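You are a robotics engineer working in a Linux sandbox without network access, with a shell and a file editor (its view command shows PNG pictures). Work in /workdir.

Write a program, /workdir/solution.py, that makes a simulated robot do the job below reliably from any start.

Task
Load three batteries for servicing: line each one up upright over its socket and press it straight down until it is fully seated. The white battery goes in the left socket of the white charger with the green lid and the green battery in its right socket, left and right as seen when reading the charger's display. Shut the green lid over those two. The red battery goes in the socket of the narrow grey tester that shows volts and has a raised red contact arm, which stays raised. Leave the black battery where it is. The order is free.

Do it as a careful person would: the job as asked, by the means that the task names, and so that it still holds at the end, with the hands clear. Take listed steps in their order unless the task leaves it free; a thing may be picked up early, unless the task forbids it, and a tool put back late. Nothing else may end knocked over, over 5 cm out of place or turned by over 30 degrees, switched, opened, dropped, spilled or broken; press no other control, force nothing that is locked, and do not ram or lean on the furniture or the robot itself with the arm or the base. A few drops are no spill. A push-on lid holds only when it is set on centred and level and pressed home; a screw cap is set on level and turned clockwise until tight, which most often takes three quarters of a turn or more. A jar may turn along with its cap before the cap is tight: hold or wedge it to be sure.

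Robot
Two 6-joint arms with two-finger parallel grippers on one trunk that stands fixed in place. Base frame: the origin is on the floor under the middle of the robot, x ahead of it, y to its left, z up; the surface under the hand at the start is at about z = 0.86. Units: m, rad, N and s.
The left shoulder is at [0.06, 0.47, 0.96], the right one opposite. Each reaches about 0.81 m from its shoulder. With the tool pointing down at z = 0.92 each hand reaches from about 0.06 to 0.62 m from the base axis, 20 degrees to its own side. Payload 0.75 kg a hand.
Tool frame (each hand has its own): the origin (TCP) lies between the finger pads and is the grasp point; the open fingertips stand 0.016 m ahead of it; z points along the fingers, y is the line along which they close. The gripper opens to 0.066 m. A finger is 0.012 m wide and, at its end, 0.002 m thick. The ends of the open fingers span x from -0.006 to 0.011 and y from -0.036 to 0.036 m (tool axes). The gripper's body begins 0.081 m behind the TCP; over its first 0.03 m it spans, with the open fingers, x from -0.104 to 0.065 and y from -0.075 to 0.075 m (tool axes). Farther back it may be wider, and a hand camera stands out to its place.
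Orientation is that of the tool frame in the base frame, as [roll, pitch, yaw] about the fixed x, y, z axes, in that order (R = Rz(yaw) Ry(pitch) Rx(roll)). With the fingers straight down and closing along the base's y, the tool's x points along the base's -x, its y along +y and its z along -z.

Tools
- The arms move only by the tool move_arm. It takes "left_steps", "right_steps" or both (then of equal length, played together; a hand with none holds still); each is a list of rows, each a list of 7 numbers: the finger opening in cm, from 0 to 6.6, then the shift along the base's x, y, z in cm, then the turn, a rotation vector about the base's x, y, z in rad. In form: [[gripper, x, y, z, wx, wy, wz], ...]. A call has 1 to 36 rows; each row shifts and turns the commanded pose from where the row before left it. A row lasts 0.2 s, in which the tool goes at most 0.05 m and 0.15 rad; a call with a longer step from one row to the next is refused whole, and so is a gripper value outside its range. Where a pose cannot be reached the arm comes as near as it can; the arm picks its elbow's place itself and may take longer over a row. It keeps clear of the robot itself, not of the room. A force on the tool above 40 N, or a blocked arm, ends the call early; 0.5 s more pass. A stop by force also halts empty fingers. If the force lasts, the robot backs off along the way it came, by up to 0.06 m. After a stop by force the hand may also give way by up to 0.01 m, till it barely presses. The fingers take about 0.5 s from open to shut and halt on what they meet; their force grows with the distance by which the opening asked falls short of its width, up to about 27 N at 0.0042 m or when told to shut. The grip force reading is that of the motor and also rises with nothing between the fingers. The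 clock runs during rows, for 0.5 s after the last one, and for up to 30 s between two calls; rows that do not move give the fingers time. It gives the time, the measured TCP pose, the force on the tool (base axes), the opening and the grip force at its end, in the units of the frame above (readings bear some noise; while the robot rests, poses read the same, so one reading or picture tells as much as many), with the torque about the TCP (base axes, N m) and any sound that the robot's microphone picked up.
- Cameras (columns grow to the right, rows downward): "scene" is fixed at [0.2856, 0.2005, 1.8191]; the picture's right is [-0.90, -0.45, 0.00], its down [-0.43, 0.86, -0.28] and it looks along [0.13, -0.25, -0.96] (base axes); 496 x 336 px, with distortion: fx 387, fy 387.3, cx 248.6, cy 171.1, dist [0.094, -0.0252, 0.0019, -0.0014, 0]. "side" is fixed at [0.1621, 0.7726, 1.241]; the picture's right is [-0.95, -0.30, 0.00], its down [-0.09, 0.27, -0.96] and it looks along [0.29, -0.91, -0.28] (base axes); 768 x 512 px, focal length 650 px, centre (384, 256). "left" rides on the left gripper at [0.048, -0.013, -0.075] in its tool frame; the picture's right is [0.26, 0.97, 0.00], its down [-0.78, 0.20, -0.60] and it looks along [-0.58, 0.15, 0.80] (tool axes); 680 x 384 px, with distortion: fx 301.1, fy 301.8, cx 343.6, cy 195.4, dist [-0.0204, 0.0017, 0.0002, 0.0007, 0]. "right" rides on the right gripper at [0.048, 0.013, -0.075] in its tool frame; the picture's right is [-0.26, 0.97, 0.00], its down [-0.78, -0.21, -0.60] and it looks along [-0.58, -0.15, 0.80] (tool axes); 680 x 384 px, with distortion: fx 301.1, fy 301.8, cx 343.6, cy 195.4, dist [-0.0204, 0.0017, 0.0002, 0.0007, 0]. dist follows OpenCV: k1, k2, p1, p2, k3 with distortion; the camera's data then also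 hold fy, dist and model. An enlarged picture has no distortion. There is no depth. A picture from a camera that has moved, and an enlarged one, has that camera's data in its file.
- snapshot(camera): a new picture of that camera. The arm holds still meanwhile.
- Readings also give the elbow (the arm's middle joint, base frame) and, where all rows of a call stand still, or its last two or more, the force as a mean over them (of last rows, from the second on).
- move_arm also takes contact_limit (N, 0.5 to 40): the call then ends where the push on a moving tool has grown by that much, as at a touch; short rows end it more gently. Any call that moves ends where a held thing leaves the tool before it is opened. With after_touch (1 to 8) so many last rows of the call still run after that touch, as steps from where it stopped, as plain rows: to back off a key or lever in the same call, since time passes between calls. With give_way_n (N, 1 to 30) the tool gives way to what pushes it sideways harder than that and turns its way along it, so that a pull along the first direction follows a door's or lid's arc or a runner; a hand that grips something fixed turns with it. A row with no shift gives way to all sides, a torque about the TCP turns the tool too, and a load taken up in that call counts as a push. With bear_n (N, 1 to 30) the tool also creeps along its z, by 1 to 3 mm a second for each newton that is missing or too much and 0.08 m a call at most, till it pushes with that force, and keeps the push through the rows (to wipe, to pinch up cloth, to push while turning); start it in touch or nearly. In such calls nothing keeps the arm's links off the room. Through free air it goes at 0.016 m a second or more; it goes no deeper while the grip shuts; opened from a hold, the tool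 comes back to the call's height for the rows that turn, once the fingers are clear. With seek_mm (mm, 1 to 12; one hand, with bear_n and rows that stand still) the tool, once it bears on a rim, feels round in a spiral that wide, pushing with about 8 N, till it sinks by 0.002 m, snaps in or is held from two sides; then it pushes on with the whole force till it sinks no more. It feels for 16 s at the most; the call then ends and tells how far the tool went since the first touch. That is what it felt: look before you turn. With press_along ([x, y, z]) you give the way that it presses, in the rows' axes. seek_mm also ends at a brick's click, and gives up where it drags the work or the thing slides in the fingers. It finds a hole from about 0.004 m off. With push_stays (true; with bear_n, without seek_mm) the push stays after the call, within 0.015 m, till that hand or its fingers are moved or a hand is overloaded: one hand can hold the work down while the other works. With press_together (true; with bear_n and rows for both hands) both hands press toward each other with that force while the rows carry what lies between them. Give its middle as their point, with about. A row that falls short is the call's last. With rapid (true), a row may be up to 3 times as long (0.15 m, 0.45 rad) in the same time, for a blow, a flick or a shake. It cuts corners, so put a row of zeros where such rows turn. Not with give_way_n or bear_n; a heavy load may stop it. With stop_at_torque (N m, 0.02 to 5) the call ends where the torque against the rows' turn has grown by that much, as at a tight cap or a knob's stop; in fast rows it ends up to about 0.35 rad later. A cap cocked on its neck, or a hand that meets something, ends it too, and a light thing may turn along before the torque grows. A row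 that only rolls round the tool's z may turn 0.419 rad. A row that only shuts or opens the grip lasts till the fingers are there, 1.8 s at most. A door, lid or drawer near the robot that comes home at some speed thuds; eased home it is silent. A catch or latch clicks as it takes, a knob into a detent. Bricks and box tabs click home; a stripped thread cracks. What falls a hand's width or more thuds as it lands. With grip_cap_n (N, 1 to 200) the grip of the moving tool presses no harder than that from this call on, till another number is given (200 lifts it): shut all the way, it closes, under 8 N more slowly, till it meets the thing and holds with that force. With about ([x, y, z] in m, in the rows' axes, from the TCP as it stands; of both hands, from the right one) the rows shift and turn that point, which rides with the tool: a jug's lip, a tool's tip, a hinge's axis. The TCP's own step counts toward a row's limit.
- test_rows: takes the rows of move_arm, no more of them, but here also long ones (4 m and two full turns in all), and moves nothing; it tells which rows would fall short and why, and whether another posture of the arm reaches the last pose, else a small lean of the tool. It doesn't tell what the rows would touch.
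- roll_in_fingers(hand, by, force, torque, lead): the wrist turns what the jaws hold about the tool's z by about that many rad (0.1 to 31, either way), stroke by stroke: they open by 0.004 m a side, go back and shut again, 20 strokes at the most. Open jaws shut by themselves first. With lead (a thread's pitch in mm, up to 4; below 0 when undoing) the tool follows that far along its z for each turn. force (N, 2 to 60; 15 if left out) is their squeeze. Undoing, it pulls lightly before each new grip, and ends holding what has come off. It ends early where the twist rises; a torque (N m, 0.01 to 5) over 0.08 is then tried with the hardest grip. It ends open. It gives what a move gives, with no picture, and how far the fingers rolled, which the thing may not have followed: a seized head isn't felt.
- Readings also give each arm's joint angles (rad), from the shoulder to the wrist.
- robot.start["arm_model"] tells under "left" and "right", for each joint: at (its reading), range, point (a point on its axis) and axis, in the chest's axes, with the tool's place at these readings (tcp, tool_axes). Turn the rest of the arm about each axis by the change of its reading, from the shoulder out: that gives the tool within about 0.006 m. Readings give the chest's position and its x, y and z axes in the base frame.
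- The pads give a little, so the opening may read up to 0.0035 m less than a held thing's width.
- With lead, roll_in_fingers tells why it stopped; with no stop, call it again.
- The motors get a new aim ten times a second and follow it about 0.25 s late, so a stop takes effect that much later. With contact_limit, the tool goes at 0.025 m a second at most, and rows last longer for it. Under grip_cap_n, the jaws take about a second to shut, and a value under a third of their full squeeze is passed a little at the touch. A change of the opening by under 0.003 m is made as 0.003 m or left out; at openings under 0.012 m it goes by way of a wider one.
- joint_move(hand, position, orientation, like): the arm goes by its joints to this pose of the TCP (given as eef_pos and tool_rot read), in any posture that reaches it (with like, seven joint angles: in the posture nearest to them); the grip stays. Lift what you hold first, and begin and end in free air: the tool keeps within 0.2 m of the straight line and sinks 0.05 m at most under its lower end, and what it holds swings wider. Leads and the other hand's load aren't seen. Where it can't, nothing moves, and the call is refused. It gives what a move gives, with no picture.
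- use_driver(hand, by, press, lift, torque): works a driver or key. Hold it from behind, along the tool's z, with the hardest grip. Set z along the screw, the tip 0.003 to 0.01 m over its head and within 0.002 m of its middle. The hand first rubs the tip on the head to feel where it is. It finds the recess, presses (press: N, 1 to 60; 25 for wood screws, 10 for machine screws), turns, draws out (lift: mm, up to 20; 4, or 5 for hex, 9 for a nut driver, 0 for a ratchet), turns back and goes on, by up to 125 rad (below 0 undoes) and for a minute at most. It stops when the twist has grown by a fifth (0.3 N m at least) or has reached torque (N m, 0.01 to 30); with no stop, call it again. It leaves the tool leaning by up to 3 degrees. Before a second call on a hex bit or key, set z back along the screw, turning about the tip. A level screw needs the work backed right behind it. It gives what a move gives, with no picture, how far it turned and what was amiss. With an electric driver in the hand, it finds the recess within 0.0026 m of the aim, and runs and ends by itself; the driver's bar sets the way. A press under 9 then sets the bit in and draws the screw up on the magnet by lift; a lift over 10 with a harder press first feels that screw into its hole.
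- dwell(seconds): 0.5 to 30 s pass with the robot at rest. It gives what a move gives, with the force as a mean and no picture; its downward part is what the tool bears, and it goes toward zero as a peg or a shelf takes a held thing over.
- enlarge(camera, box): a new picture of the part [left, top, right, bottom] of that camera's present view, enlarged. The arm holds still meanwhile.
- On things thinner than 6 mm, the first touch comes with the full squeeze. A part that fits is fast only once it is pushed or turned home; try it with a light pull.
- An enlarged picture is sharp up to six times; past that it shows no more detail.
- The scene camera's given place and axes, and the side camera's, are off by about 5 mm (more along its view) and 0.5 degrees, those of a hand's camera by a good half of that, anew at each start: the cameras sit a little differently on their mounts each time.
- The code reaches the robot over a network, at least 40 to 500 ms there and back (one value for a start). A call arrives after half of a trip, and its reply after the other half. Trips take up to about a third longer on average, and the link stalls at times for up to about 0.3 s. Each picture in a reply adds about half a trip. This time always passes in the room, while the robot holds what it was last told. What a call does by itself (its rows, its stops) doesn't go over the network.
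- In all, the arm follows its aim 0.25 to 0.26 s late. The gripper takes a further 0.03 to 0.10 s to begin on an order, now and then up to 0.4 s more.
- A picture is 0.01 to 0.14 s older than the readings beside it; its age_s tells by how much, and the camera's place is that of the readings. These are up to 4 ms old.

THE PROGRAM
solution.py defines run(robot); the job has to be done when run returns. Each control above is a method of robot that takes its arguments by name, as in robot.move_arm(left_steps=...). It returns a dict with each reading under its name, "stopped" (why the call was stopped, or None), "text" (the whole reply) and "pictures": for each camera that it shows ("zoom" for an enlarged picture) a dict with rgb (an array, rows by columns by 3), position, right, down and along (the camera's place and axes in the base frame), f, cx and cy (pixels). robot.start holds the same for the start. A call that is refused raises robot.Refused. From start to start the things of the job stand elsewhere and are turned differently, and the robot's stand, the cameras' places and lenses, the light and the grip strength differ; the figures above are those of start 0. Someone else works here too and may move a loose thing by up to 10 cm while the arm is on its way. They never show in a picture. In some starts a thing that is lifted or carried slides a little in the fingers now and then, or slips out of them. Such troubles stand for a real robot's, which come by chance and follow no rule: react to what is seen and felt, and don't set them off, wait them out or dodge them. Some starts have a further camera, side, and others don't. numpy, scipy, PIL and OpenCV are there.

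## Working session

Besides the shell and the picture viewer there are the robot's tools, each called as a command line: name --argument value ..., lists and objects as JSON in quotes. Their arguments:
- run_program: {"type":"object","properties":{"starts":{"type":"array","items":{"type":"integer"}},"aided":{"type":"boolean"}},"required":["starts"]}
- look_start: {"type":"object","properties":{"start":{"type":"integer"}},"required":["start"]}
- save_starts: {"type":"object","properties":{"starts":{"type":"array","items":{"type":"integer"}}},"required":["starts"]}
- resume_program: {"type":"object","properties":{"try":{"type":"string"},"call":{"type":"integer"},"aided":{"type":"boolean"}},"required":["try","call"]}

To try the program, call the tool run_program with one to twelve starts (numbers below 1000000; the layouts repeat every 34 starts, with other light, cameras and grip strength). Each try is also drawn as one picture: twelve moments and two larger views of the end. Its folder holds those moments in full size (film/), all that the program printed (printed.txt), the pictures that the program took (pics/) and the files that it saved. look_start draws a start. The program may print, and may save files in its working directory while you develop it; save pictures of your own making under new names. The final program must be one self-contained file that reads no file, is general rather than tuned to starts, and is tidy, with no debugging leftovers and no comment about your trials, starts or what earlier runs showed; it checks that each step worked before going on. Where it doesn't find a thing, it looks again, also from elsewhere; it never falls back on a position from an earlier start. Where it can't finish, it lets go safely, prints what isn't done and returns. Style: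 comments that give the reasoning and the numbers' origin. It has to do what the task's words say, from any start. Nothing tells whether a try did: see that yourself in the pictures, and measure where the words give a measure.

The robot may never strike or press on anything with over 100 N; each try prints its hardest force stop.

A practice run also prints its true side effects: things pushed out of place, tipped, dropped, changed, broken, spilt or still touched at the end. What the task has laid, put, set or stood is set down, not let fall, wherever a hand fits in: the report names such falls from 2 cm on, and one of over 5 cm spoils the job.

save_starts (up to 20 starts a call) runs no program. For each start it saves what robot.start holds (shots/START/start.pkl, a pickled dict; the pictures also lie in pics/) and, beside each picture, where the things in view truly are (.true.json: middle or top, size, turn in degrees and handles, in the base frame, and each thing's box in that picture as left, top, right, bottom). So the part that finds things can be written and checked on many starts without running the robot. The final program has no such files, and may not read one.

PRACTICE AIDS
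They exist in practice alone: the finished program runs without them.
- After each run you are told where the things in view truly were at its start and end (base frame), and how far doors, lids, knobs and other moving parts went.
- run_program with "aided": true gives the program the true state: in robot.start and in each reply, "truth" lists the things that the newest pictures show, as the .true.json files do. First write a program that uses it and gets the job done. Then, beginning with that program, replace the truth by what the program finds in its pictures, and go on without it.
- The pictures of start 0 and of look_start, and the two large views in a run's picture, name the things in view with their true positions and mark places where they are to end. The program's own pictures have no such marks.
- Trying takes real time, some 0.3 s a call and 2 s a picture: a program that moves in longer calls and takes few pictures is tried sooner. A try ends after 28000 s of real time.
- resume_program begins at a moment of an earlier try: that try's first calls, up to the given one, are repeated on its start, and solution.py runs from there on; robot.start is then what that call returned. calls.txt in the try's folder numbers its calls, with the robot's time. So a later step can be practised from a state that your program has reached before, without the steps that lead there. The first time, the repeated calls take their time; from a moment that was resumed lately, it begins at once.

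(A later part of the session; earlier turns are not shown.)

```bash
cd /workdir
ls runs/034_start247786/pics | grep png | sed 's/.png//' | tr '\n' ' ' | sed 's/_zoom/z/g; s/_right/R/g; s/_left/L/g; s/_scene/S/g'; echo; awk '{printf "%s:%s%s ", $1, int($2), ($4=="move_arm"?"":substr($4,1,1))}' runs/034_start247786/calls.txt | cut -c900-
```

```text
000L 000R 000S 000_side 004S 005z 006z 008z 009z 010z 011z 012z 013z 014z 015z 016z 017z 021R 024R 029R 033R 038R 039z 043R 044z 046R 047z 050R 051z 064R 065z 076S 077z 078z 079z 080z 082z 083z 084z 086z 087z 088z 089z 091z 095R 097R 098z 101R 102z 109R 110z 122S 123z 124z 125z 126z 127z 129z 130z 131z 132z 134z 135z 136z 140R 141z 164S 165z 166z 167z 168z 169z 170z 171z 172z 174z 175z 176z 177z 180R 183R 186R 193R 197R 198z 202R 203z 206R 207z 209R 210z 229R 236S 237z 238z 239z 240z 241z 242z 243z 244z 245z 246z 247z 249z 251L 254L 258L 261L 267L 268z 273L 274z 277L 278z 280L 281z 302L 309S 310z 311z 312z 314R 317R 319R 323R 324z 328R 329z 331R 332z 335R 336z 355R 361S 362z 363z 364z 365z 368R 375R 424S 425z 426z 427z 
8:189 129:190 130:191 131:192 132:195 133:196 134:198 135:200 136:203 137:203s 138:203e 139:204e 140:204e 141:207e 142:208e 143:210e 144:212e 145:215e 146:217e 147:218e 148:220e 149:222e 150:231 151:231s 152:234 153:235 154:235s 155:237 156:238 157:238s 158:240 159:241 160:242 161:243 162:244 163:244s 164:246 165:248 166:250 167:250s 168:250e 169:251 170:252 171:254 172:254s 173:256e 174:257 175:258s 176:260e 177:262 178:262s 179:264e 180:265 181:266 182:267 183:268 184:269 185:270 186:271 187:272 188:273 189:274 190:275 191:276 192:277 193:278 194:279 195:280 196:281 197:281s 198:284 199:285 200:287 201:289 202:292 203:293s 204:293e 205:293e 206:293e 207:296e 208:297e 209:299e 210:301e 211:304e 212:305e 213:306e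 214:308e 215:311e 216:319 217:319s 218:324 219:325 220:325s 221:327 222:329 223:329s 224:331 225:332 226:332s 227:333 228:334 229:335 230:338 231:339 232:339s 233:339e 234:342 235:346 236:348 237:348s 238:350e 239:352 240:353 241:353s 242:356e 243:358 244:358s 245:361e 246:363 247:364 248:365 249:366 250:367 251:368 252:369 253:370 254:371 255:372 256:373 257:374 258:375 259:376 260:377 261:377 262:378 263:379 264:381 265:381s 266:383 267:384 268:387 269:388 270:391 271:392s 272:392e 273:392e 274:392e 275:401 276:401s 277:404 278:405 279:405s 280:406 281:406s 282:408 283:410 284:412 285:412s 286:412e 287:415 288:416 289:416s 290:418e 291:420 292:420s 293:423e 294:425 295:426 296:426s 297:428e 298:430 299:431 300:432 301:432 302:433 303:434 304:435 305:436 306:437 307:438 308:439 309:440 310:441 311:442 312:443 313:444 314:445 315:445s 316:448 317:449 318:451 319:453 320:457 321:457s 322:457e 323:457e 324:457e 325:459e 326:465 327:466 328:466s 329:470 330:471 331:472 332:473 333:474 334:475 335:475s 336:479 337:482 338:484 339:486 340:487 341:489 342:491 343:492 344:494 345:497 346:499 347:501 348:502 349:504 350:506 351:507 352:509 353:511 354:512 355:514 356:516 357:517 358:519 359:521 360:523 361:525 362:526 363:528 364:530 365:531 366:532 367:534 368:535 369:537 370:539 371:540 372:541 373:543 374:544 375:546 376:548 377:550 378:552 379:553 380:557 381:557s 382:562e 383:562e 384:562e 
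```

View /workdir/runs/034_start247786/film.png

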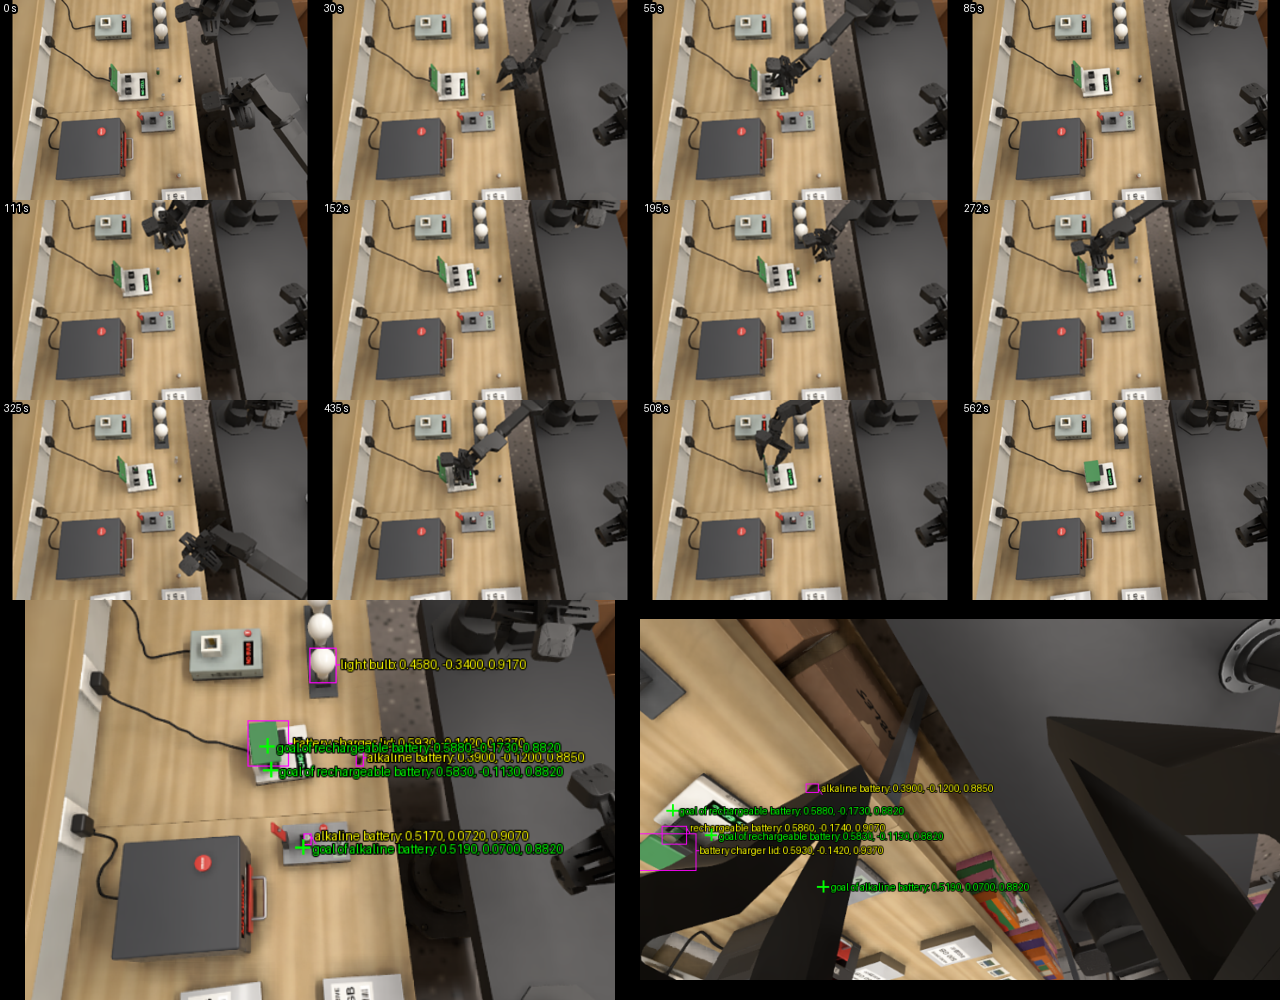

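```bash
cd /workdir; md5sum solution.py dev/cand_034.py; ls runs/034_start247786 runs/034_start247786/pics | head -150; cat runs/034_start247786/printed.txt; wc -l dev/p_*.py
```

```text
e7dfaab2545e8994319c1a84f23087cf  solution.py
e7dfaab2545e8994319c1a84f23087cf  dev/cand_034.py
runs/034_start247786:
calls.txt
film
film.png
pics
printed.txt
solution.py

runs/034_start247786/pics:
000_left.json
000_left.png
000_right.json
000_right.png
000_scene.json
000_scene.png
000_side.json
000_side.png
004_scene.json
004_scene.png
005_zoom.json
005_zoom.png
006_zoom.json
006_zoom.png
008_zoom.json
008_zoom.png
009_zoom.json
009_zoom.png
010_zoom.json
010_zoom.png
011_zoom.json
011_zoom.png
012_zoom.json
012_zoom.png
013_zoom.json
013_zoom.png
014_zoom.json
014_zoom.png
015_zoom.json
015_zoom.png
016_zoom.json
016_zoom.png
017_zoom.json
017_zoom.png
021_right.json
021_right.png
024_right.json
024_right.png
029_right.json
029_right.png
033_right.json
033_right.png
038_right.json
038_right.png
039_zoom.json
039_zoom.png
043_right.json
043_right.png
044_zoom.json
044_zoom.png
046_right.json
046_right.png
047_zoom.json
047_zoom.png
050_right.json
050_right.png
051_zoom.json
051_zoom.png
064_right.json
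064_right.png
065_zoom.json
065_zoom.png
076_scene.json
076_scene.png
077_zoom.json
077_zoom.png
078_zoom.json
078_zoom.png
079_zoom.json
079_zoom.png
080_zoom.json
080_zoom.png
082_zoom.json
082_zoom.png
083_zoom.json
083_zoom.png
084_zoom.json
084_zoom.png
086_zoom.json
086_zoom.png
087_zoom.json
087_zoom.png
088_zoom.json
088_zoom.png
089_zoom.json
089_zoom.png
091_zoom.json
091_zoom.png
095_right.json
095_right.png
097_right.json
097_right.png
098_zoom.json
098_zoom.png
101_right.json
101_right.png
102_zoom.json
102_zoom.png
109_right.json
109_right.png
110_zoom.json
110_zoom.png
122_scene.json
122_scene.png
123_zoom.json
123_zoom.png
124_zoom.json
124_zoom.png
125_zoom.json
125_zoom.png
126_zoom.json
126_zoom.png
127_zoom.json
127_zoom.png
129_zoom.json
129_zoom.png
130_zoom.json
130_zoom.png
131_zoom.json
131_zoom.png
132_zoom.json
132_zoom.png
134_zoom.json
134_zoom.png
135_zoom.json
135_zoom.png
136_zoom.json
136_zoom.png
140_right.json
140_right.png
141_zoom.json
141_zoom.png
164_scene.json
164_scene.png
165_zoom.json
165_zoom.png
166_zoom.json
166_zoom.png
167_zoom.json
167_zoom.png
168_zoom.json
Setback: the right arm was stopped: stopped in row 2 (right hand): the force on the tool passed its limit at 40 N (the readings are from after the stop); the commanded pose is now the measured one.
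Setback: the right arm was stopped: stopped in row 4 (right hand): the force on the tool passed its limit at 40 N (the readings are from after the stop); the commanded pose is now the measured one.
Setback: the right arm was stopped: stopped in row 2 (right hand): the force on the tool passed its limit at 40 N (the readings are from after the stop); the commanded pose is now the measured one.
Setback: the right arm was stopped: stopped in row 3 (right hand): the force on the tool passed its limit at 40 N (the readings are from after the stop); the commanded pose is now the measured one.
Setback: the right arm was stopped: stopped in row 3 (right hand): the force on the tool passed its limit at 40 N (the readings are from after the stop); the commanded pose is now the measured one.
  193 dev/p_bench.py
  150 dev/p_debug.py
  201 dev/p_find.py
   49 dev/p_geom.py
  201 dev/p_hand.py
   23 dev/p_head.py
  318 dev/p_job.py
  205 dev/p_plan.py
  108 dev/p_shapes.py
   84 dev/p_things.py
  226 dev/p_view.py
 1758 total
```

```bash
cd /workdir; cat runs/034_start247786/calls.txt | head -200
```

```text
1 3.4 s move_arm
2 7.0 s move_arm
3 7.1 s snapshot
4 10.7 s enlarge
5 13.9 s enlarge
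6 14.1 s enlarge
7 14.9 s enlarge
8 15.2 s enlarge
9 15.7 s enlarge
10 16.4 s enlarge
11 16.9 s enlarge
12 17.6 s enlarge
13 18.0 s enlarge
14 18.6 s enlarge
15 19.2 s enlarge
16 24.9 s move_arm
17 25.0 s snapshot
18 28.7 s move_arm
19 29.9 s move_arm
20 30.0 s snapshot
21 32.5 s move_arm
22 33.5 s move_arm
23 34.5 s move_arm
24 34.6 s snapshot
25 36.5 s move_arm
26 37.6 s move_arm
27 37.7 s snapshot
28 39.6 s move_arm
29 41.8 s move_arm
30 43.4 s move_arm
31 43.4 s snapshot
32 43.8 s enlarge
33 46.0 s move_arm
34 47.4 s move_arm
35 47.4 s snapshot
36 49.7 s enlarge
37 51.6 s move_arm
38 51.7 s snapshot
39 54.9 s enlarge
40 56.6 s move_arm
41 56.6 s snapshot
42 59.2 s enlarge
43 60.3 s move_arm
44 61.3 s move_arm
45 62.2 s move_arm
46 63.4 s move_arm
47 64.3 s move_arm
48 65.4 s move_arm
49 66.6 s move_arm
50 67.6 s move_arm
51 68.6 s move_arm
52 69.5 s move_arm
53 69.6 s snapshot
54 72.2 s enlarge
55 73.9 s move_arm
56 74.9 s move_arm
57 76.3 s move_arm
58 77.7 s move_arm
59 79.3 s move_arm
60 80.5 s move_arm
61 84.6 s move_arm
62 84.7 s snapshot
63 88.2 s enlarge
64 88.5 s enlarge
65 88.8 s enlarge
66 90.6 s enlarge
67 92.2 s enlarge
68 93.6 s enlarge
69 95.9 s enlarge
70 98.6 s enlarge
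71 100.0 s enlarge
72 100.9 s enlarge
73 103.1 s enlarge
74 105.0 s enlarge
75 111.1 s move_arm
76 112.0 s move_arm
77 112.1 s snapshot
78 115.3 s move_arm
79 115.3 s snapshot
80 117.3 s enlarge
81 119.4 s move_arm
82 119.4 s snapshot
83 121.7 s enlarge
84 123.4 s move_arm
85 124.4 s move_arm
86 125.6 s move_arm
87 126.8 s move_arm
88 127.7 s move_arm
89 127.8 s snapshot
90 130.4 s enlarge
91 131.5 s move_arm
92 132.5 s move_arm
93 133.5 s move_arm
94 134.7 s move_arm
95 135.9 s move_arm
96 137.0 s move_arm
97 138.6 s move_arm
98 139.8 s move_arm
99 143.9 s move_arm
100 143.9 s snapshot
101 147.5 s enlarge
102 148.1 s enlarge
103 148.3 s enlarge
104 150.6 s enlarge
105 152.3 s enlarge
106 153.8 s enlarge
107 155.7 s enlarge
108 158.2 s enlarge
109 160.9 s enlarge
110 162.4 s enlarge
111 163.3 s enlarge
112 165.5 s enlarge
113 175.1 s move_arm
114 176.8 s move_arm
115 176.9 s snapshot
116 177.2 s enlarge
117 179.1 s move_arm
118 180.1 s move_arm
119 181.0 s move_arm
120 182.0 s move_arm
121 183.0 s move_arm
122 184.0 s move_arm
123 184.9 s move_arm
124 185.9 s move_arm
125 186.9 s move_arm
126 187.9 s move_arm
127 188.9 s move_arm
128 189.8 s move_arm
129 190.8 s move_arm
130 191.8 s move_arm
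131 192.9 s move_arm
132 195.3 s move_arm
133 196.7 s move_arm
134 198.0 s move_arm
135 200.2 s move_arm
136 203.6 s move_arm
137 203.7 s snapshot
138 203.8 s enlarge
139 204.4 s enlarge
140 204.6 s enlarge
141 207.5 s enlarge
142 208.8 s enlarge
143 210.6 s enlarge
144 212.8 s enlarge
145 215.4 s enlarge
146 217.6 s enlarge
147 218.9 s enlarge
148 220.4 s enlarge
149 222.7 s enlarge
150 231.2 s move_arm
151 231.3 s snapshot
152 234.0 s move_arm
153 235.0 s move_arm
154 235.1 s snapshot
155 237.6 s move_arm
156 238.8 s move_arm
157 238.9 s snapshot
158 240.7 s move_arm
159 241.7 s move_arm
160 242.6 s move_arm
161 243.6 s move_arm
162 244.6 s move_arm
163 244.7 s snapshot
164 246.5 s move_arm
165 248.6 s move_arm
166 250.0 s move_arm
167 250.1 s snapshot
168 250.4 s enlarge
169 251.7 s move_arm
170 252.9 s move_arm
171 254.1 s move_arm
172 254.2 s snapshot
173 256.0 s enlarge
174 257.9 s move_arm
175 258.0 s snapshot
176 260.3 s enlarge
177 262.1 s move_arm
178 262.1 s snapshot
179 264.6 s enlarge
180 265.9 s move_arm
181 266.8 s move_arm
182 267.8 s move_arm
183 268.8 s move_arm
184 269.8 s move_arm
185 270.8 s move_arm
186 271.8 s move_arm
187 272.8 s move_arm
188 273.8 s move_arm
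189 274.8 s move_arm
190 275.8 s move_arm
191 276.8 s move_arm
192 277.8 s move_arm
193 278.8 s move_arm
194 279.7 s move_arm
195 280.7 s move_arm
196 281.7 s move_arm
197 281.7 s snapshot
198 284.2 s move_arm
199 285.6 s move_arm
200 287.8 s move_arm
```

```bash
cd /workdir; cat dev/p_job.py
```

```text
# ----------------------------------------------------------------------------------------------
# The job
# ----------------------------------------------------------------------------------------------
class Job:
    def __init__(self, robot):
        readings = dict(robot.start)
        self.hands = [Hand(robot, readings, name) for name in ("left", "right")]
        self.robot, self.bench = robot, Bench(robot)
        self.tries, self.finished = collections.Counter(), False

    # Seeing from a hand ---------------------------------------------------------------------------

    def sight(self, hand, view, device, spread, angle):
        """Correct the hand's pose by a device in its picture, if that shows within about `spread` metres
        and `angle` radians of where it should."""
        bench, eye = self.bench, hand.camera().inv()
        expected, pivot = eye @ bench.places[device], bench.places[device].inv()(hand.pose().p)
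        others = placed(bench.scenery(but=device) + bench.loose(), eye) + hand.fingers() + hand.load()
        # A hand that is turned off its reading sees everything shifted, and rolled about the line of sight.
        guesses = [expected.nudged(np.r_[0, 0, 0, unit(expected.p) * roll], expected.p)
                   for roll in angle * np.array([0, -1, 1, -2, 2])]
        radius = 2 * (spread + angle * np.linalg.norm(expected.p))
        shifts = grid((radius, radius, 2 * spread), radius / 12)
        fit = track(view, bench.shapes(device), guesses, shifts, [spread] * 3 + [angle] * 3, others, pivot)
        if fit.share < 0.45 or fit.count < 25:
            raise Setback(f"the {device} is not where it was")
        hand.correct(bench.places[device] @ fit.pose.inv())

    def view_from_above(self, hand, spot):
        """A picture from 0.21 m up that has the spot between the open fingers."""
        heading = 0.6 * hand.bearing(spot)
        poses = [Pose(spot + about_z(heading) @ [-back, 0, 0.21], tool_axes(heading, lean))
                 for back, lean in ((0.135, 0.26), (0.17, 0.4), (0.21, 0.55))]
        self.travel(hand, next((pose for pose in poses if hand.strain([pose]) < 1), poses[-1]))
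        return hand.look()

    def calibrate(self, hand, device):
        """Find the camera's place on the hand, and by how much the hand's readings are off."""
        if not hand.calibrated:
            view = self.view_from_above(hand, self.bench.places[device].p)
            if not hand.mount_found:
                hand.find_mount(view)
            self.sight(hand, view, device, 0.008, 0.05)
            hand.calibrated = True

    def sight_battery(self, hand, colour, cell, spread, vote=False):
        """Correct the hand's position by the battery that it is about to grip, and check its colour."""
        view, camera = hand.look(), hand.camera()
        eye = camera.inv()
        others = placed(self.bench.scenery() + self.bench.loose(but=cell), eye) + hand.fingers()
        shifts, sigma = grid([2.5 * spread] * 3, spread / 3), [spread] * 3 + [0.015, 0.015, FIXED]
        fit = track(view, battery_shapes(colour, shaded=True), [eye @ cell.pose], shifts, sigma, others, MIDDLE, 1.0)
        gap = cell.middle() - (camera @ fit.pose)(MIDDLE)
        # A calibrated hand is good to 8 mm. Beyond that the battery is taken to have been moved, unless
        # the scene camera has since shown that it has not.
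        if fit.share < 0.4 or fit.count < 15 or np.linalg.norm(gap) > 0.012 and not cell.doubts:
            cell.doubts += 1
            raise Setback(f"the {colour} battery is not where it was")
        if vote:
            _, votes = likeness(view, fit.pose(MIDDLE)[None], fit.pose.R[:, 2], view.cover(others))
            cell.votes = np.maximum(cell.votes, votes[0])
            if COLOURS[cell.votes.argmax()] != colour:
                raise Setback(f"what was taken for the {colour} battery is of another colour")
        hand.shift = hand.shift + gap

    def sight_load(self, hand, view):
        """Measure how the battery lies in the fingers; False if it isn't made out. It can only slide and
        pivot between the pads."""
        tool, shapes, pivot = hand.mount.inv(), battery_shapes(hand.colour, shaded=True), hand.held.inv()(PAD) * UP
        others = placed(self.bench.scenery(), hand.camera().inv()) + hand.fingers()
        guesses = [tool @ hand.held.nudged([0, 0, 0, 0, pitch, 0], PAD) for pitch in (0, -0.1, 0.1, -0.25, 0.25)]
        fit = track(view, shapes, guesses, grid((0.01, 0, 0.01), 0.001) @ tool.R.T,
                    (0.002, 0.001, 0.004, 0.015, 0.03, FIXED), others, pivot, swell=1.5)
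        if fit.share < 0.4 or fit.count < 15:
            return False
        # Its distance shows only in its width, a pixel for 2 mm, which blur spoils. So it is enlarged.
        corners = view.pixels(fit.pose(np.vstack([shape.hull for shape in shapes])))
        zoom = hand.look(np.clip([corners.min(0) - 12, corners.max(0) + 12], 0, view.size).ravel())
        fine = refine(zoom, shapes, fit.pose, fit.pose, (0.004, 0.001, 0.004, 0.015, 0.06, FIXED), others,
                      (6, 4, 3, 3, 2, 2), pivot)
        hand.held = hand.mount @ (fine if fine.share > 0.45 else fit).pose
        return True

    def is_seated(self, hand):
        """Whether the held battery stands on the floor of its socket. In a push the fingers may slide along
        it. Edges behind it can pass for its top, so it is sought elsewhere only if that isn't where it was."""
        view, pose = hand.look(), hand.mount.inv() @ hand.held
        *body, top = battery_shapes(hand.colour, shaded=True)
        fit = refine(view, [top], pose, pose, [0.001] * 3 + [FIXED] * 3, hand.fingers() + placed(body, pose), (5, 3, 2))
        if fit.share < 0.55 and not self.sight_load(hand, view):
            return False
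        # The socket's play lets a battery lean by 10 degrees at most.
        battery = hand.pose() @ hand.held
        return battery.p[2] < self.bench.socket(hand.colour)[2] + 0.004 and battery.R[2, 2] > np.cos(np.radians(12))

    # Moving ---------------------------------------------------------------------------------------

    def travel(self, hand, target):
        """Up, across over everything on the bench, and down."""
        above, beyond = route(hand, self.bench.obstacles(), target)
        # Friction can leave a rising hand 3 cm short, so the height is checked before it moves across.
        hand.settle(above, (0.02, 0.02, 0.01), step=0.015)
        hand.glide(*hand.swing(hand.pose(), beyond, 0.025 if hand.held else 0.04), step=0.045)
        if len(straight(hand.pose(), beyond, 0.06)) > 1:
            raise Setback(f"the {hand.name} hand has not got across")
        hand.settle(target, 0.006, step=0.012)

    def retire(self, but=None):
        """Take both hands up and out of the scene camera's way."""
        for hand in self.hands:
            if hand is not but and np.linalg.norm(hand.pose().p - hand.parking.p) > 0.05:
                hand.settle(hand.raised(hand.pose(), 0.13), (0.02, 0.02, 0.01), step=0.015)
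                hand.opening = 0 if hand.held else WIDEST
                above = hand.raised(hand.pose(), 0.2)
                hand.glide(above, *hand.swing(above, hand.parking, 0.04), step=0.045)

    # Steps ----------------------------------------------------------------------------------------

    def search(self, colour):
        """Look with the hands' cameras for a battery that the scene camera doesn't show for certain.
        Each picture has a free sight of the 11 cm of bench before its spot."""
        bench, cell = self.bench, self.bench.named().get(colour)
        spots = [np.array([x, y, BENCH]) for x in (0.41, 0.52, 0.63) for y in np.arange(-0.4, 0.41, 0.2)]
        spots.sort(key=lambda spot: np.linalg.norm(spot - bench.socket(colour)))
        if cell and cell.doubts < 3:
            spots.insert(0, np.array([cell.pose.p[0] + 0.03, cell.pose.p[1], BENCH]))
        for spot in spots:
            hand = self.hands[int(spot[1] < 0)]
            self.retire(but=hand)
            self.calibrate(hand, "tester" if hand.name == "left" else "charger")
            view, camera = self.view_from_above(hand, spot), hand.camera()
            bench.add(find_cells(view, camera, SPOTS, bench.scenery() + placed(hand.fingers(), camera), True))
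            if bench.believed(colour) > 0.15:
                break
        self.retire()

    def pick(self, hand, colour, cell, place, grip):
        """Close in on the battery, looking at each station, then grip it and lift it."""
        first, second, goal = to_battery(place, grip.held)
        hand.opening = grip.opening
        self.travel(hand, first)
        self.sight_battery(hand, colour, cell, 0.008, vote=True)
        for pose, near in ((second, 0.003), (goal, 0.0015)):
            hand.settle(pose, (near, near, 0.004))
            self.sight_battery(hand, colour, cell, 0.003)
        hand.settle(goal, (0.0015, 0.0015, 0.0025))
        if not hand.settle(goal, (0.0025, 0.0025, 0.0035)):
            raise Setback(f"the hand does not get to the {colour} battery")
        hand.set_fingers(0)
        # The pads give, so that the gap reads 2 mm less than the battery's width.
        if abs(hand.read("finger_gap") - (grip.width - 0.002)) > 0.0035:
            cell.doubts += 1
            hand.set_fingers(grip.opening)
            raise Setback(f"the fingers missed the {colour} battery")
        # The jaws have centred it and laid it along their pads; what the hand was off otherwise remains.
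        off = hand.pose().inv() @ goal
        hand.held = grip.held.nudged([*(off(PAD) - PAD) * [1, 0, 1], 0, turn_of(off.R)[1], 0], PAD)
        hand.colour = colour
        self.bench.cells.remove(cell)
        hand.settle(hand.pose().shifted(0.05 * UP), (0.01, 0.01, 0.012))
        self.sight_load(hand, hand.look())

    def lower(self, hand, goal, beyond, rim=np.inf):
        """Lower the hand toward its goal in steps of 3 mm until it presses, then ease off again. Gives the
        way from the goal to where the hand first touched; it goes `beyond` the goal at most.

        The force reading is mostly friction, up to 7 N in free air, so the push counts from its value at
        the last free step: 5 N at the goal and 9 N above it. At the height of a `rim` the first sure touch
        is enough, since the battery would pivot or slide in the fingers."""
        free, owed, trail = 7.0, 0.0, [hand.pose().p - goal.p]
        for _ in range(50):
            hand.glide(goal.shifted((trail[-1][2] - 0.003) * UP), step=0.04)
            trail.append(hand.pose().p - goal.p)
            height, sunk, push = trail[-1][2], trail[-2][2] - trail[-1][2], hand.read("contact_force")[2]
            free, owed = (np.clip(push, 3, 15), 0.0) if sunk > 0.002 else (free, owed + 0.003 - sunk)
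            touches = abs(height - rim) < 0.005 and sunk < 0.001 and push > max(free + 3, 9)
            if touches or owed > 0.005 and push > free + (5 if height < 0.002 else 9) or height < -beyond:
                break
        hand.glide(hand.pose().shifted(min(owed, 0.015) * UP), step=0.04)
        return next(point for point in trail if point[2] < height + 0.001)

    def let_go(self, hand, way_out):
        """Open by 11 mm a side, which keeps the fingers off a neighbour, and rise before drawing back."""
        hand.held, hand.colour = None, None
        hand.set_fingers(hand.read("finger_gap") + 0.022)
        hand.settle(hand.pose().shifted(0.02 * UP), (0.01, 0.01, 0.008))
        hand.glide(*way_out)

    def insert(self, hand):
        """Line the held battery up over its socket and press it straight down onto the floor."""
        colour, device, obstacles, aim = hand.colour, SOCKETS[hand.colour][0], self.bench.obstacles(), Aim()
        cost, place = best_upright(hand, obstacles, self.bench.socket(colour), Grip(hand.held), to_socket)
        if not (np.isfinite(cost) and 0 < lean_of(hand.held) < MOST_LEAN):
            return self.put_down(hand)
        self.calibrate(hand, device)

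        def station(k, aside=(0, 0, 0)):
            return to_socket(place @ Pose(aside), hand.held)[k]

        def look(spread, angle):
            view = hand.look()
            self.sight(hand, view, device, spread, angle)
            return self.sight_load(hand, view)

        self.travel(hand, station(0))
        look(0.005, 0.02)
        hand.settle(station(1), 0.003)
        look(0.002, 0.01)
        for pushes in range(6):
            aside = aim.best()
            hand.settle(station(2, aside), (0.0015, 0.0015, 0.004))
            seen = look(0.001, 0.005)
            # It is gripped anew if a push has swung it away, or if the fingers would now meet the socket.
            if pushes and not seen or gaps(obstacles.shapes, station(3)(finger_points(2 * CELL_RADIUS))).min() < 0:
                return self.put_down(hand)
            hand.settle(station(2, aside), (0.001, 0.001, 0.004))
            foot = aside + self.lower(hand, station(3, aside), 0.008, RIM - FLOOR) @ place.R
            # The rim stops it 22 mm over the floor, so anything under about half of that is inside.
            if foot[2] > 0.012:
                aim.landed(foot, (place(foot) - hand.camera().p) @ place.R)
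            elif self.is_seated(hand):
                self.bench.seated.add(colour)
                return self.let_go(hand, [station(1), station(0)])
            hand.settle(Pose([*hand.pose().p[:2], station(2).p[2]], hand.pose().R), (0.01, 0.01, 0.004))
        raise Setback(f"the {colour} battery does not go into its socket")

    def put_down(self, hand):
        """Set the held battery down on a free part of the bench."""
        place = plan_rest(self.bench, hand)
        self.travel(hand, to_battery(place, hand.held)[-1].shifted(0.03 * UP))
        self.sight_load(hand, hand.look())
        first, _, goal = to_battery(place, hand.held)
        # With no landmark in sight the height is good to a centimetre only, so the bench is felt for.
        hand.settle(goal.shifted(0.02 * UP), 0.004)
        self.lower(hand, goal, 0.02)
        self.bench.add([Cell(place, 1.0, 1000.0 * (np.array(COLOURS) == hand.colour))])
        self.let_go(hand, [first])

    def fetch(self, colour):
        """Pick this battery up, and give the hand that holds it. One seen from straight above is believed
        at about 0.15, and at 0.4 of that for each time that a hand has failed to see it."""
        if self.bench.believed(colour) < 0.1:
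            self.search(colour)
        if self.bench.believed(colour) < 0.02:
            raise Setback(f"the {colour} battery is not to be seen")
        cell = self.bench.named()[colour]
        hand, place, grip = plan_pick(self.bench, self.hands, colour, cell)
        self.calibrate(hand, SOCKETS[colour][0])
        self.pick(hand, colour, cell, place, grip)
        return hand

    def shut_lid(self):
        hand, poses = plan_lid(self.bench, self.hands)
        self.calibrate(hand, "charger")
        self.travel(hand, poses[0])
        self.sight(hand, hand.look(), "charger", 0.005, 0.02)
        hand.settle(poses[1], 0.003)
        self.sight(hand, hand.look(), "charger", 0.002, 0.01)
        hand.settle(poses[1], 0.003)
        for start, target in zip(poses[1:], poses[2:]):
            hand.creep(start, target)

    def undone(self):
        return [colour for colour in SOCKETS if colour not in self.bench.seated] + (["lid"] if self.bench.lid else [])

    def possible(self, step):
        if step == "lid":
            return {"white", "green"} <= self.bench.seated and self.bench.lid == LID_OPEN
        return step == "red" or self.bench.lid == LID_OPEN

    def play_round(self):
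        """Survey the bench and do one step, the one tried least often. So whatever has been moved or
        dropped is found again, and each step is checked by the next round."""
        self.retire()
        self.bench.carried = {hand.colour for hand in self.hands if hand.held}
        self.bench.survey()
        holder = next((hand for hand in self.hands if hand.held), None)
        steps = [step for step in self.undone() if self.possible(step) and self.tries[step] < 8]
        if not steps and not holder:
            self.finished = True
            return
        # A battery that has fallen onto a device comes first, since it may be in the way of the others.
        urgent = [colour for colour, cell in self.bench.named().items()
                  if cell.ground > BENCH and colour in steps and self.tries[colour] < 5]
        step = holder.colour if holder else min(urgent or steps, key=lambda step: self.tries[step])
        self.tries[step] += 1
        if step == "lid":
            self.shut_lid()
        elif holder and self.tries[step] % 3 == 0:
            self.put_down(holder)  # this grip has had its chances
        else:
            self.insert(holder or self.fetch(step))

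    def attempt(self, action, *arguments):
        """After a setback nothing is taken for granted: batteries may lie, and the hands sight anew."""
        try:
            action(*arguments)
        except (Setback, self.robot.Refused) as reason:
            print(f"Setback: {reason}.")
            self.bench.upset = True
            for hand in self.hands:
                hand.calibrated = False

    def run(self):
        # Five rounds do the job if nothing goes wrong, and a fallen battery costs up to three more.
        for _ in range(30):
            if not self.finished:
                self.attempt(self.play_round)
        for hand in self.hands:
            if hand.held:
                self.attempt(self.put_down, hand)
        self.attempt(self.retire)
        for step in self.undone():
            print("Not done:", "the lid is not shut." if step == "lid" else f"the {step} battery is not loaded.")


def run(robot):
    Job(robot).run()
```

```bash
cd /workdir; cat dev/p_hand.py dev/p_head.py dev/p_geom.py
```

```text
# ----------------------------------------------------------------------------------------------
# Arms
# ----------------------------------------------------------------------------------------------
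UPPER_ARM, FOREARM, WRIST_TO_TCP = 0.3059, 0.300, 0.200  # from the arm model's joint points


class Setback(Exception):
    """A step did not work out; the hands retire and the bench is surveyed anew."""


def tool_axes(heading, tilt):
    """The tool's orientation with level jaws, leaning by `tilt` from straight down toward `heading`."""
    return about_z(heading) @ about_y(-tilt) @ np.diag([-1.0, 1.0, -1.0])


def forearm_axes(wrist):
    """The forearm's axes (z along it) with the wrist there, counted from the shoulder, and the elbow up."""
    span = np.linalg.norm(wrist)
    droop = np.arccos(np.clip((span ** 2 + FOREARM ** 2 - UPPER_ARM ** 2) / (2 * span * FOREARM), -1, 1))
    return about_z(np.arctan2(wrist[1], wrist[0])) @ about_y(np.arccos(wrist[2] / span) + droop)


def straight(a, b, step):
    """Poses on the straight way from a (left out) to b, at most `step` metres and 3 * step radians apart."""
    swing = turn_of(b.R @ a.R.T)
    count = max(1, int(np.ceil(max(np.linalg.norm(b.p - a.p), np.linalg.norm(swing) / 3) / step)))
    return [Pose(a.p + s * (b.p - a.p), turn(s * swing) @ a.R) for s in np.arange(1, count + 1) / count]


class Hand:
    """One arm. Its joints lie up to 4 degrees off their readings, so every pose here is the read one
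    corrected by the joints' `offsets` and by `shift`, which the hand's camera keeps up to date."""

    def __init__(self, robot, readings, name):
        self.robot, self.readings, self.name = robot, readings, name
        side = 1 if name == "left" else -1
        self.shoulder = np.array([0.06, 0.47 * side, 0.96])
        along, right = unit([-0.577, 0.1528 * side, 0.8022]), unit([0.256 * side, 0.9667, 0])
        self.mount = Pose([0.048, -0.013 * side, -0.075], np.c_[right, np.cross(along, right), along])
        # Parked, the hand hangs over the robot's own base, where it hides none of the bench.
        self.parking = Pose([0.11, 0.2 * side, 1.12], tool_axes(-1.3 * side, 0))
        self.offsets, self.shift = np.zeros(6), np.zeros(3)
        self.mount_found = self.calibrated = False
        self.opening = self.read("finger_gap")
        self.held, self.colour = None, None  # the battery between the fingers: its pose in the tool's frame

    def read(self, key):
        return np.array(self.readings[f"{self.name}_{key}"], float)

    def wrist(self, pose):
        """The way from the shoulder to the wrist, for a pose of the tool."""
        return pose.p - WRIST_TO_TCP * pose.R[:, 2] - self.shoulder

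    def levers(self, reading):
        """How far the tool shifts and turns for a radian at each of the six joints."""
        wrist = self.wrist(reading)
        axes = forearm_axes(wrist)
        across, along, tool = axes[:, 1], axes[:, 2], reading.R[:, 2]
        turns = np.array([UP, across, across, along, unit(np.cross(along, tool)), tool])
        pivots = self.shoulder + np.array([0 * UP, 0 * UP, wrist - FOREARM * along, wrist, wrist, wrist])
        return np.hstack([np.cross(turns, reading.p - pivots), turns]).T

    def error(self, reading):
        return self.levers(reading) @ self.offsets + [*self.shift, 0, 0, 0]

    def reading(self):
        return Pose(self.read("eef_pos"), Rotation.from_euler("xyz", self.read("tool_rot")).as_matrix())

    def as_read(self, pose):
        """What the readings will be when the tool has this pose."""
        return pose.nudged(-self.error(pose), pose.p)

    def as_true(self, reading):
        return reading.nudged(self.error(reading), reading.p)

    def pose(self):
        return self.as_true(self.reading())

    def camera(self):
        return self.pose() @ self.mount

    def correct(self, camera):
        """Take the camera's pose as a picture has shown it. The turn is put down to the joints, and the
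        shift to the scene camera, by which all places were found."""
        now, true = self.pose(), camera @ self.mount.inv()
        self.offsets = self.offsets + np.linalg.lstsq(self.levers(self.reading()),
                                                      [0, 0, 0, *turn_of(true.R @ now.R.T)], rcond=0.01)[0]
        self.shift = self.shift + true.p - self.pose().p

    def bearing(self, point):
        return np.arctan2(*(point - self.shoulder)[1::-1])

    def heading(self, pose):
        """Which way the tool faces, counted to within half a turn of the way from the shoulder."""
        bearing = self.bearing(pose.p)
        x, y, _ = about_z(-bearing) @ pose.R[:, 1]
        return bearing + np.arctan2(-x, y)

    def posture(self, pose):
        """For a pose of the tool: the way from shoulder to wrist, and the wrist's roll, bend and twist."""
        reading = self.as_read(pose)
        wrist = self.wrist(reading)
        M = forearm_axes(wrist).T @ reading.R
        return np.array([*wrist, np.arctan2(M[1, 2], M[0, 2]), np.arccos(np.clip(M[2, 2], -1, 1)),
                         np.arctan2(M[2, 1], -M[2, 0])])

    def swing(self, a, b, step):
        """Like `straight`, for long ways. Here it is the wrist that goes straight, while its joints turn
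        evenly, so that the whole way is within reach if its ends are."""
        def poses(count):
            for *wrist, roll, bend, twist in np.linspace(self.posture(a), self.posture(b), count + 1):
                R = forearm_axes(np.array(wrist)) @ about_z(roll) @ about_y(bend) @ about_z(twist)
                yield self.as_true(Pose(self.shoulder + wrist + WRIST_TO_TCP * R[:, 2], R))

        coarse = list(poses(10))
        longest = max(len(straight(*pair, step / 10)) for pair in zip(coarse, coarse[1:]))
        return [*list(poses(longest))[1:-1], b]

    def raised(self, pose, height):
        """The pose lifted to this height over the bench, and drawn in as far as the arm's reach demands."""
        pose = pose.shifted(max(0, BENCH + height - pose.p[2]) * UP)
        wrist = self.wrist(self.as_read(pose))
        room = np.sqrt(max(0.58 ** 2 - wrist[2] ** 2, 0.01))
        return pose.shifted(wrist * [1, 1, 0] * min(0, room / np.hypot(*wrist[:2]) - 1))

    def strain(self, poses):
        """A cost that grows as the worst of these poses nears the arm's limits: 0.606 m of reach, a
        straight wrist (where the forearm would whirl), and the ends of the wrist's joints."""
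        *wrist, roll, bend, twist = np.array([self.posture(pose) for pose in poses]).T
        span = np.linalg.norm(wrist, axis=0)
        nearness = [(span - 0.57) / 0.015, (0.24 - span) / 0.03, (0.45 - bend) / 0.15, (bend - 1.9) / 0.15,
                    (np.abs(roll) - 1.3) / 0.6, (np.abs(twist) - 1.6) / 0.65]
        worst = np.max(nearness, axis=1).clip(0)
        return np.inf if worst.max() > 1.9 else np.sum(worst ** 2)

    def follow(self, poses, still=1):
        """Play rows through these poses, counted from where the hand is; False if it fell short."""
        poses = [self.as_read(pose) for pose in (self.pose(), *poses)]
        grip = float(np.clip(100 * self.opening, 0, 6.6))
        rows = [[grip, *(100 * (b.p - a.p)).tolist(), *turn_of(b.R @ a.R.T).tolist()]
                for a, b in zip(poses, poses[1:])] + [[grip, 0, 0, 0, 0, 0, 0]] * still
        for first in range(0, len(rows), 36):
            reply = self.robot.move_arm(**{f"{self.name}_steps": rows[first:first + 36]})
            self.readings.update(reply)
            if self.held and self.read("finger_gap") < CELL_RADIUS:
                self.held, self.colour = None, None
                raise Setback(f"the battery has slipped out of the {self.name} hand")
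            if reply["stopped"]:
                raise Setback(f"the {self.name} arm was stopped: {reply['stopped']}")
            if any("out of reach" in key for key in reply):
                return False
        return True

    def glide(self, *targets, step=0.01):
        poses = [self.pose(), *targets]
        return self.follow([pose for a, b in zip(poses, poses[1:]) for pose in straight(a, b, step)])

    def settle(self, target, near, step=0.008, tries=6):
        """Go until the readings are within `near` of the target. Friction leaves the joints short of
        their aim, so what is missing is asked for again."""
        shortfalls = 0
        for left in range(tries, -1, -1):
            now = self.pose()
            if np.all(np.abs(target.p - now.p) <= near) and np.linalg.norm(turn_of(target.R @ now.R.T)) < 0.03:
                return True
            if not left or shortfalls == 2:
                return False
            shortfalls += not self.glide(target, step=step)

    def creep(self, start, target, step=0.006):
        """Follow a line closely and slowly. When the shoulder reverses it sticks for about 25 mm of the
        way, so that the tool would dip by as much in a single move toward the robot."""
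        for pose in straight(start, target, step):
            self.glide(pose, step=0.0015)
            self.settle(pose, 0.0035, step=0.002, tries=4)

    def set_fingers(self, opening):
        self.opening = opening
        self.follow([], still=4)

    def look(self, box=None):
        return take(self.robot, self.name, box)

    def fingers(self):
        return placed(finger_shapes(self.read("finger_gap")), self.mount.inv())

    def load(self):
        return placed(battery_shapes(self.colour), self.mount.inv() @ self.held) if self.held else []

    def find_mount(self, view):
        """The camera sits some 3 mm off its given place, and more along its view; the open fingers show how."""
        fit = track(view, finger_shapes(self.read("finger_gap")), [self.mount.inv()], grid(mm(12, 12, 24), 0.0012),
                    [0.004] * 3 + [0.005] * 3, pivot=self.mount.p)
        if fit.share < 0.6:
            raise Setback(f"the {self.name} camera does not make out its fingers")
        self.mount, self.mount_found = fit.pose.inv(), True


def take(robot, camera, box=None):
    reply = robot.snapshot(camera=camera) if box is None else robot.enlarge(camera=camera, box=[int(n) for n in box])
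    return View(reply["pictures"][camera if box is None else "zoom"])
"""Load the white and green batteries into the charger and the red one into the tester, then shut the lid.

A socket leaves a battery 2 mm a side, while the hands' readings are off by up to 2 cm. So everything is
found by fitting the outlines of simple solids to the edges in a picture. The scene camera tells where
things are and checks each step; a hand's own camera then tells where that hand is relative to them, again
and again as it comes nearer. Touch tells when a battery is down.

The job goes in rounds: survey the bench, then do one step. Whatever goes wrong ends only its round, so
that a battery that has been moved, or has slipped and fallen over, is simply found and fetched anew.
"""
import collections
import copy
import functools
import itertools

import cv2
import numpy as np
from scipy.linalg import block_diag
from scipy.ndimage import gaussian_filter1d
from scipy.optimize import linear_sum_assignment
from scipy.spatial import ConvexHull, cKDTree
from scipy.spatial.transform import Rotation
from scipy.special import expit
# ----------------------------------------------------------------------------------------------
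# Geometry
# ----------------------------------------------------------------------------------------------
UP = np.array([0.0, 0.0, 1.0])


def unit(v):
    v = np.asarray(v, float)
    return v / np.maximum(np.linalg.norm(v, axis=-1, keepdims=True), 1e-12)


def turn(vector):
    return Rotation.from_rotvec(vector).as_matrix()


def turn_of(matrix):
    return Rotation.from_matrix(matrix).as_rotvec()


def about_y(a):
    return np.array([[np.cos(a), 0, np.sin(a)], [0, 1, 0], [-np.sin(a), 0, np.cos(a)]])


def about_z(a):
    return np.array([[np.cos(a), -np.sin(a), 0], [np.sin(a), np.cos(a), 0], [0, 0, 1]])


class Pose:
    """A rigid placement: pose(x) = R x + p."""

    def __init__(self, p=(0, 0, 0), R=np.eye(3)):
        self.p, self.R = np.array(p, float), np.array(R, float)

    def __call__(self, points):
        return np.asarray(points, float) @ self.R.T + self.p

    def __matmul__(self, other):
        return Pose(self(other.p), self.R @ other.R)

    def inv(self):
        return Pose(-self.R.T @ self.p, self.R.T)

    def shifted(self, d):
        return Pose(self.p + d, self.R)

    def nudged(self, step, pivot):
        """Shifted by step[:3] and turned by the rotation vector step[3:] about the point pivot."""
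        R = turn(step[3:])
        return Pose(pivot + R @ (self.p - pivot) + step[:3], R @ self.R)
```

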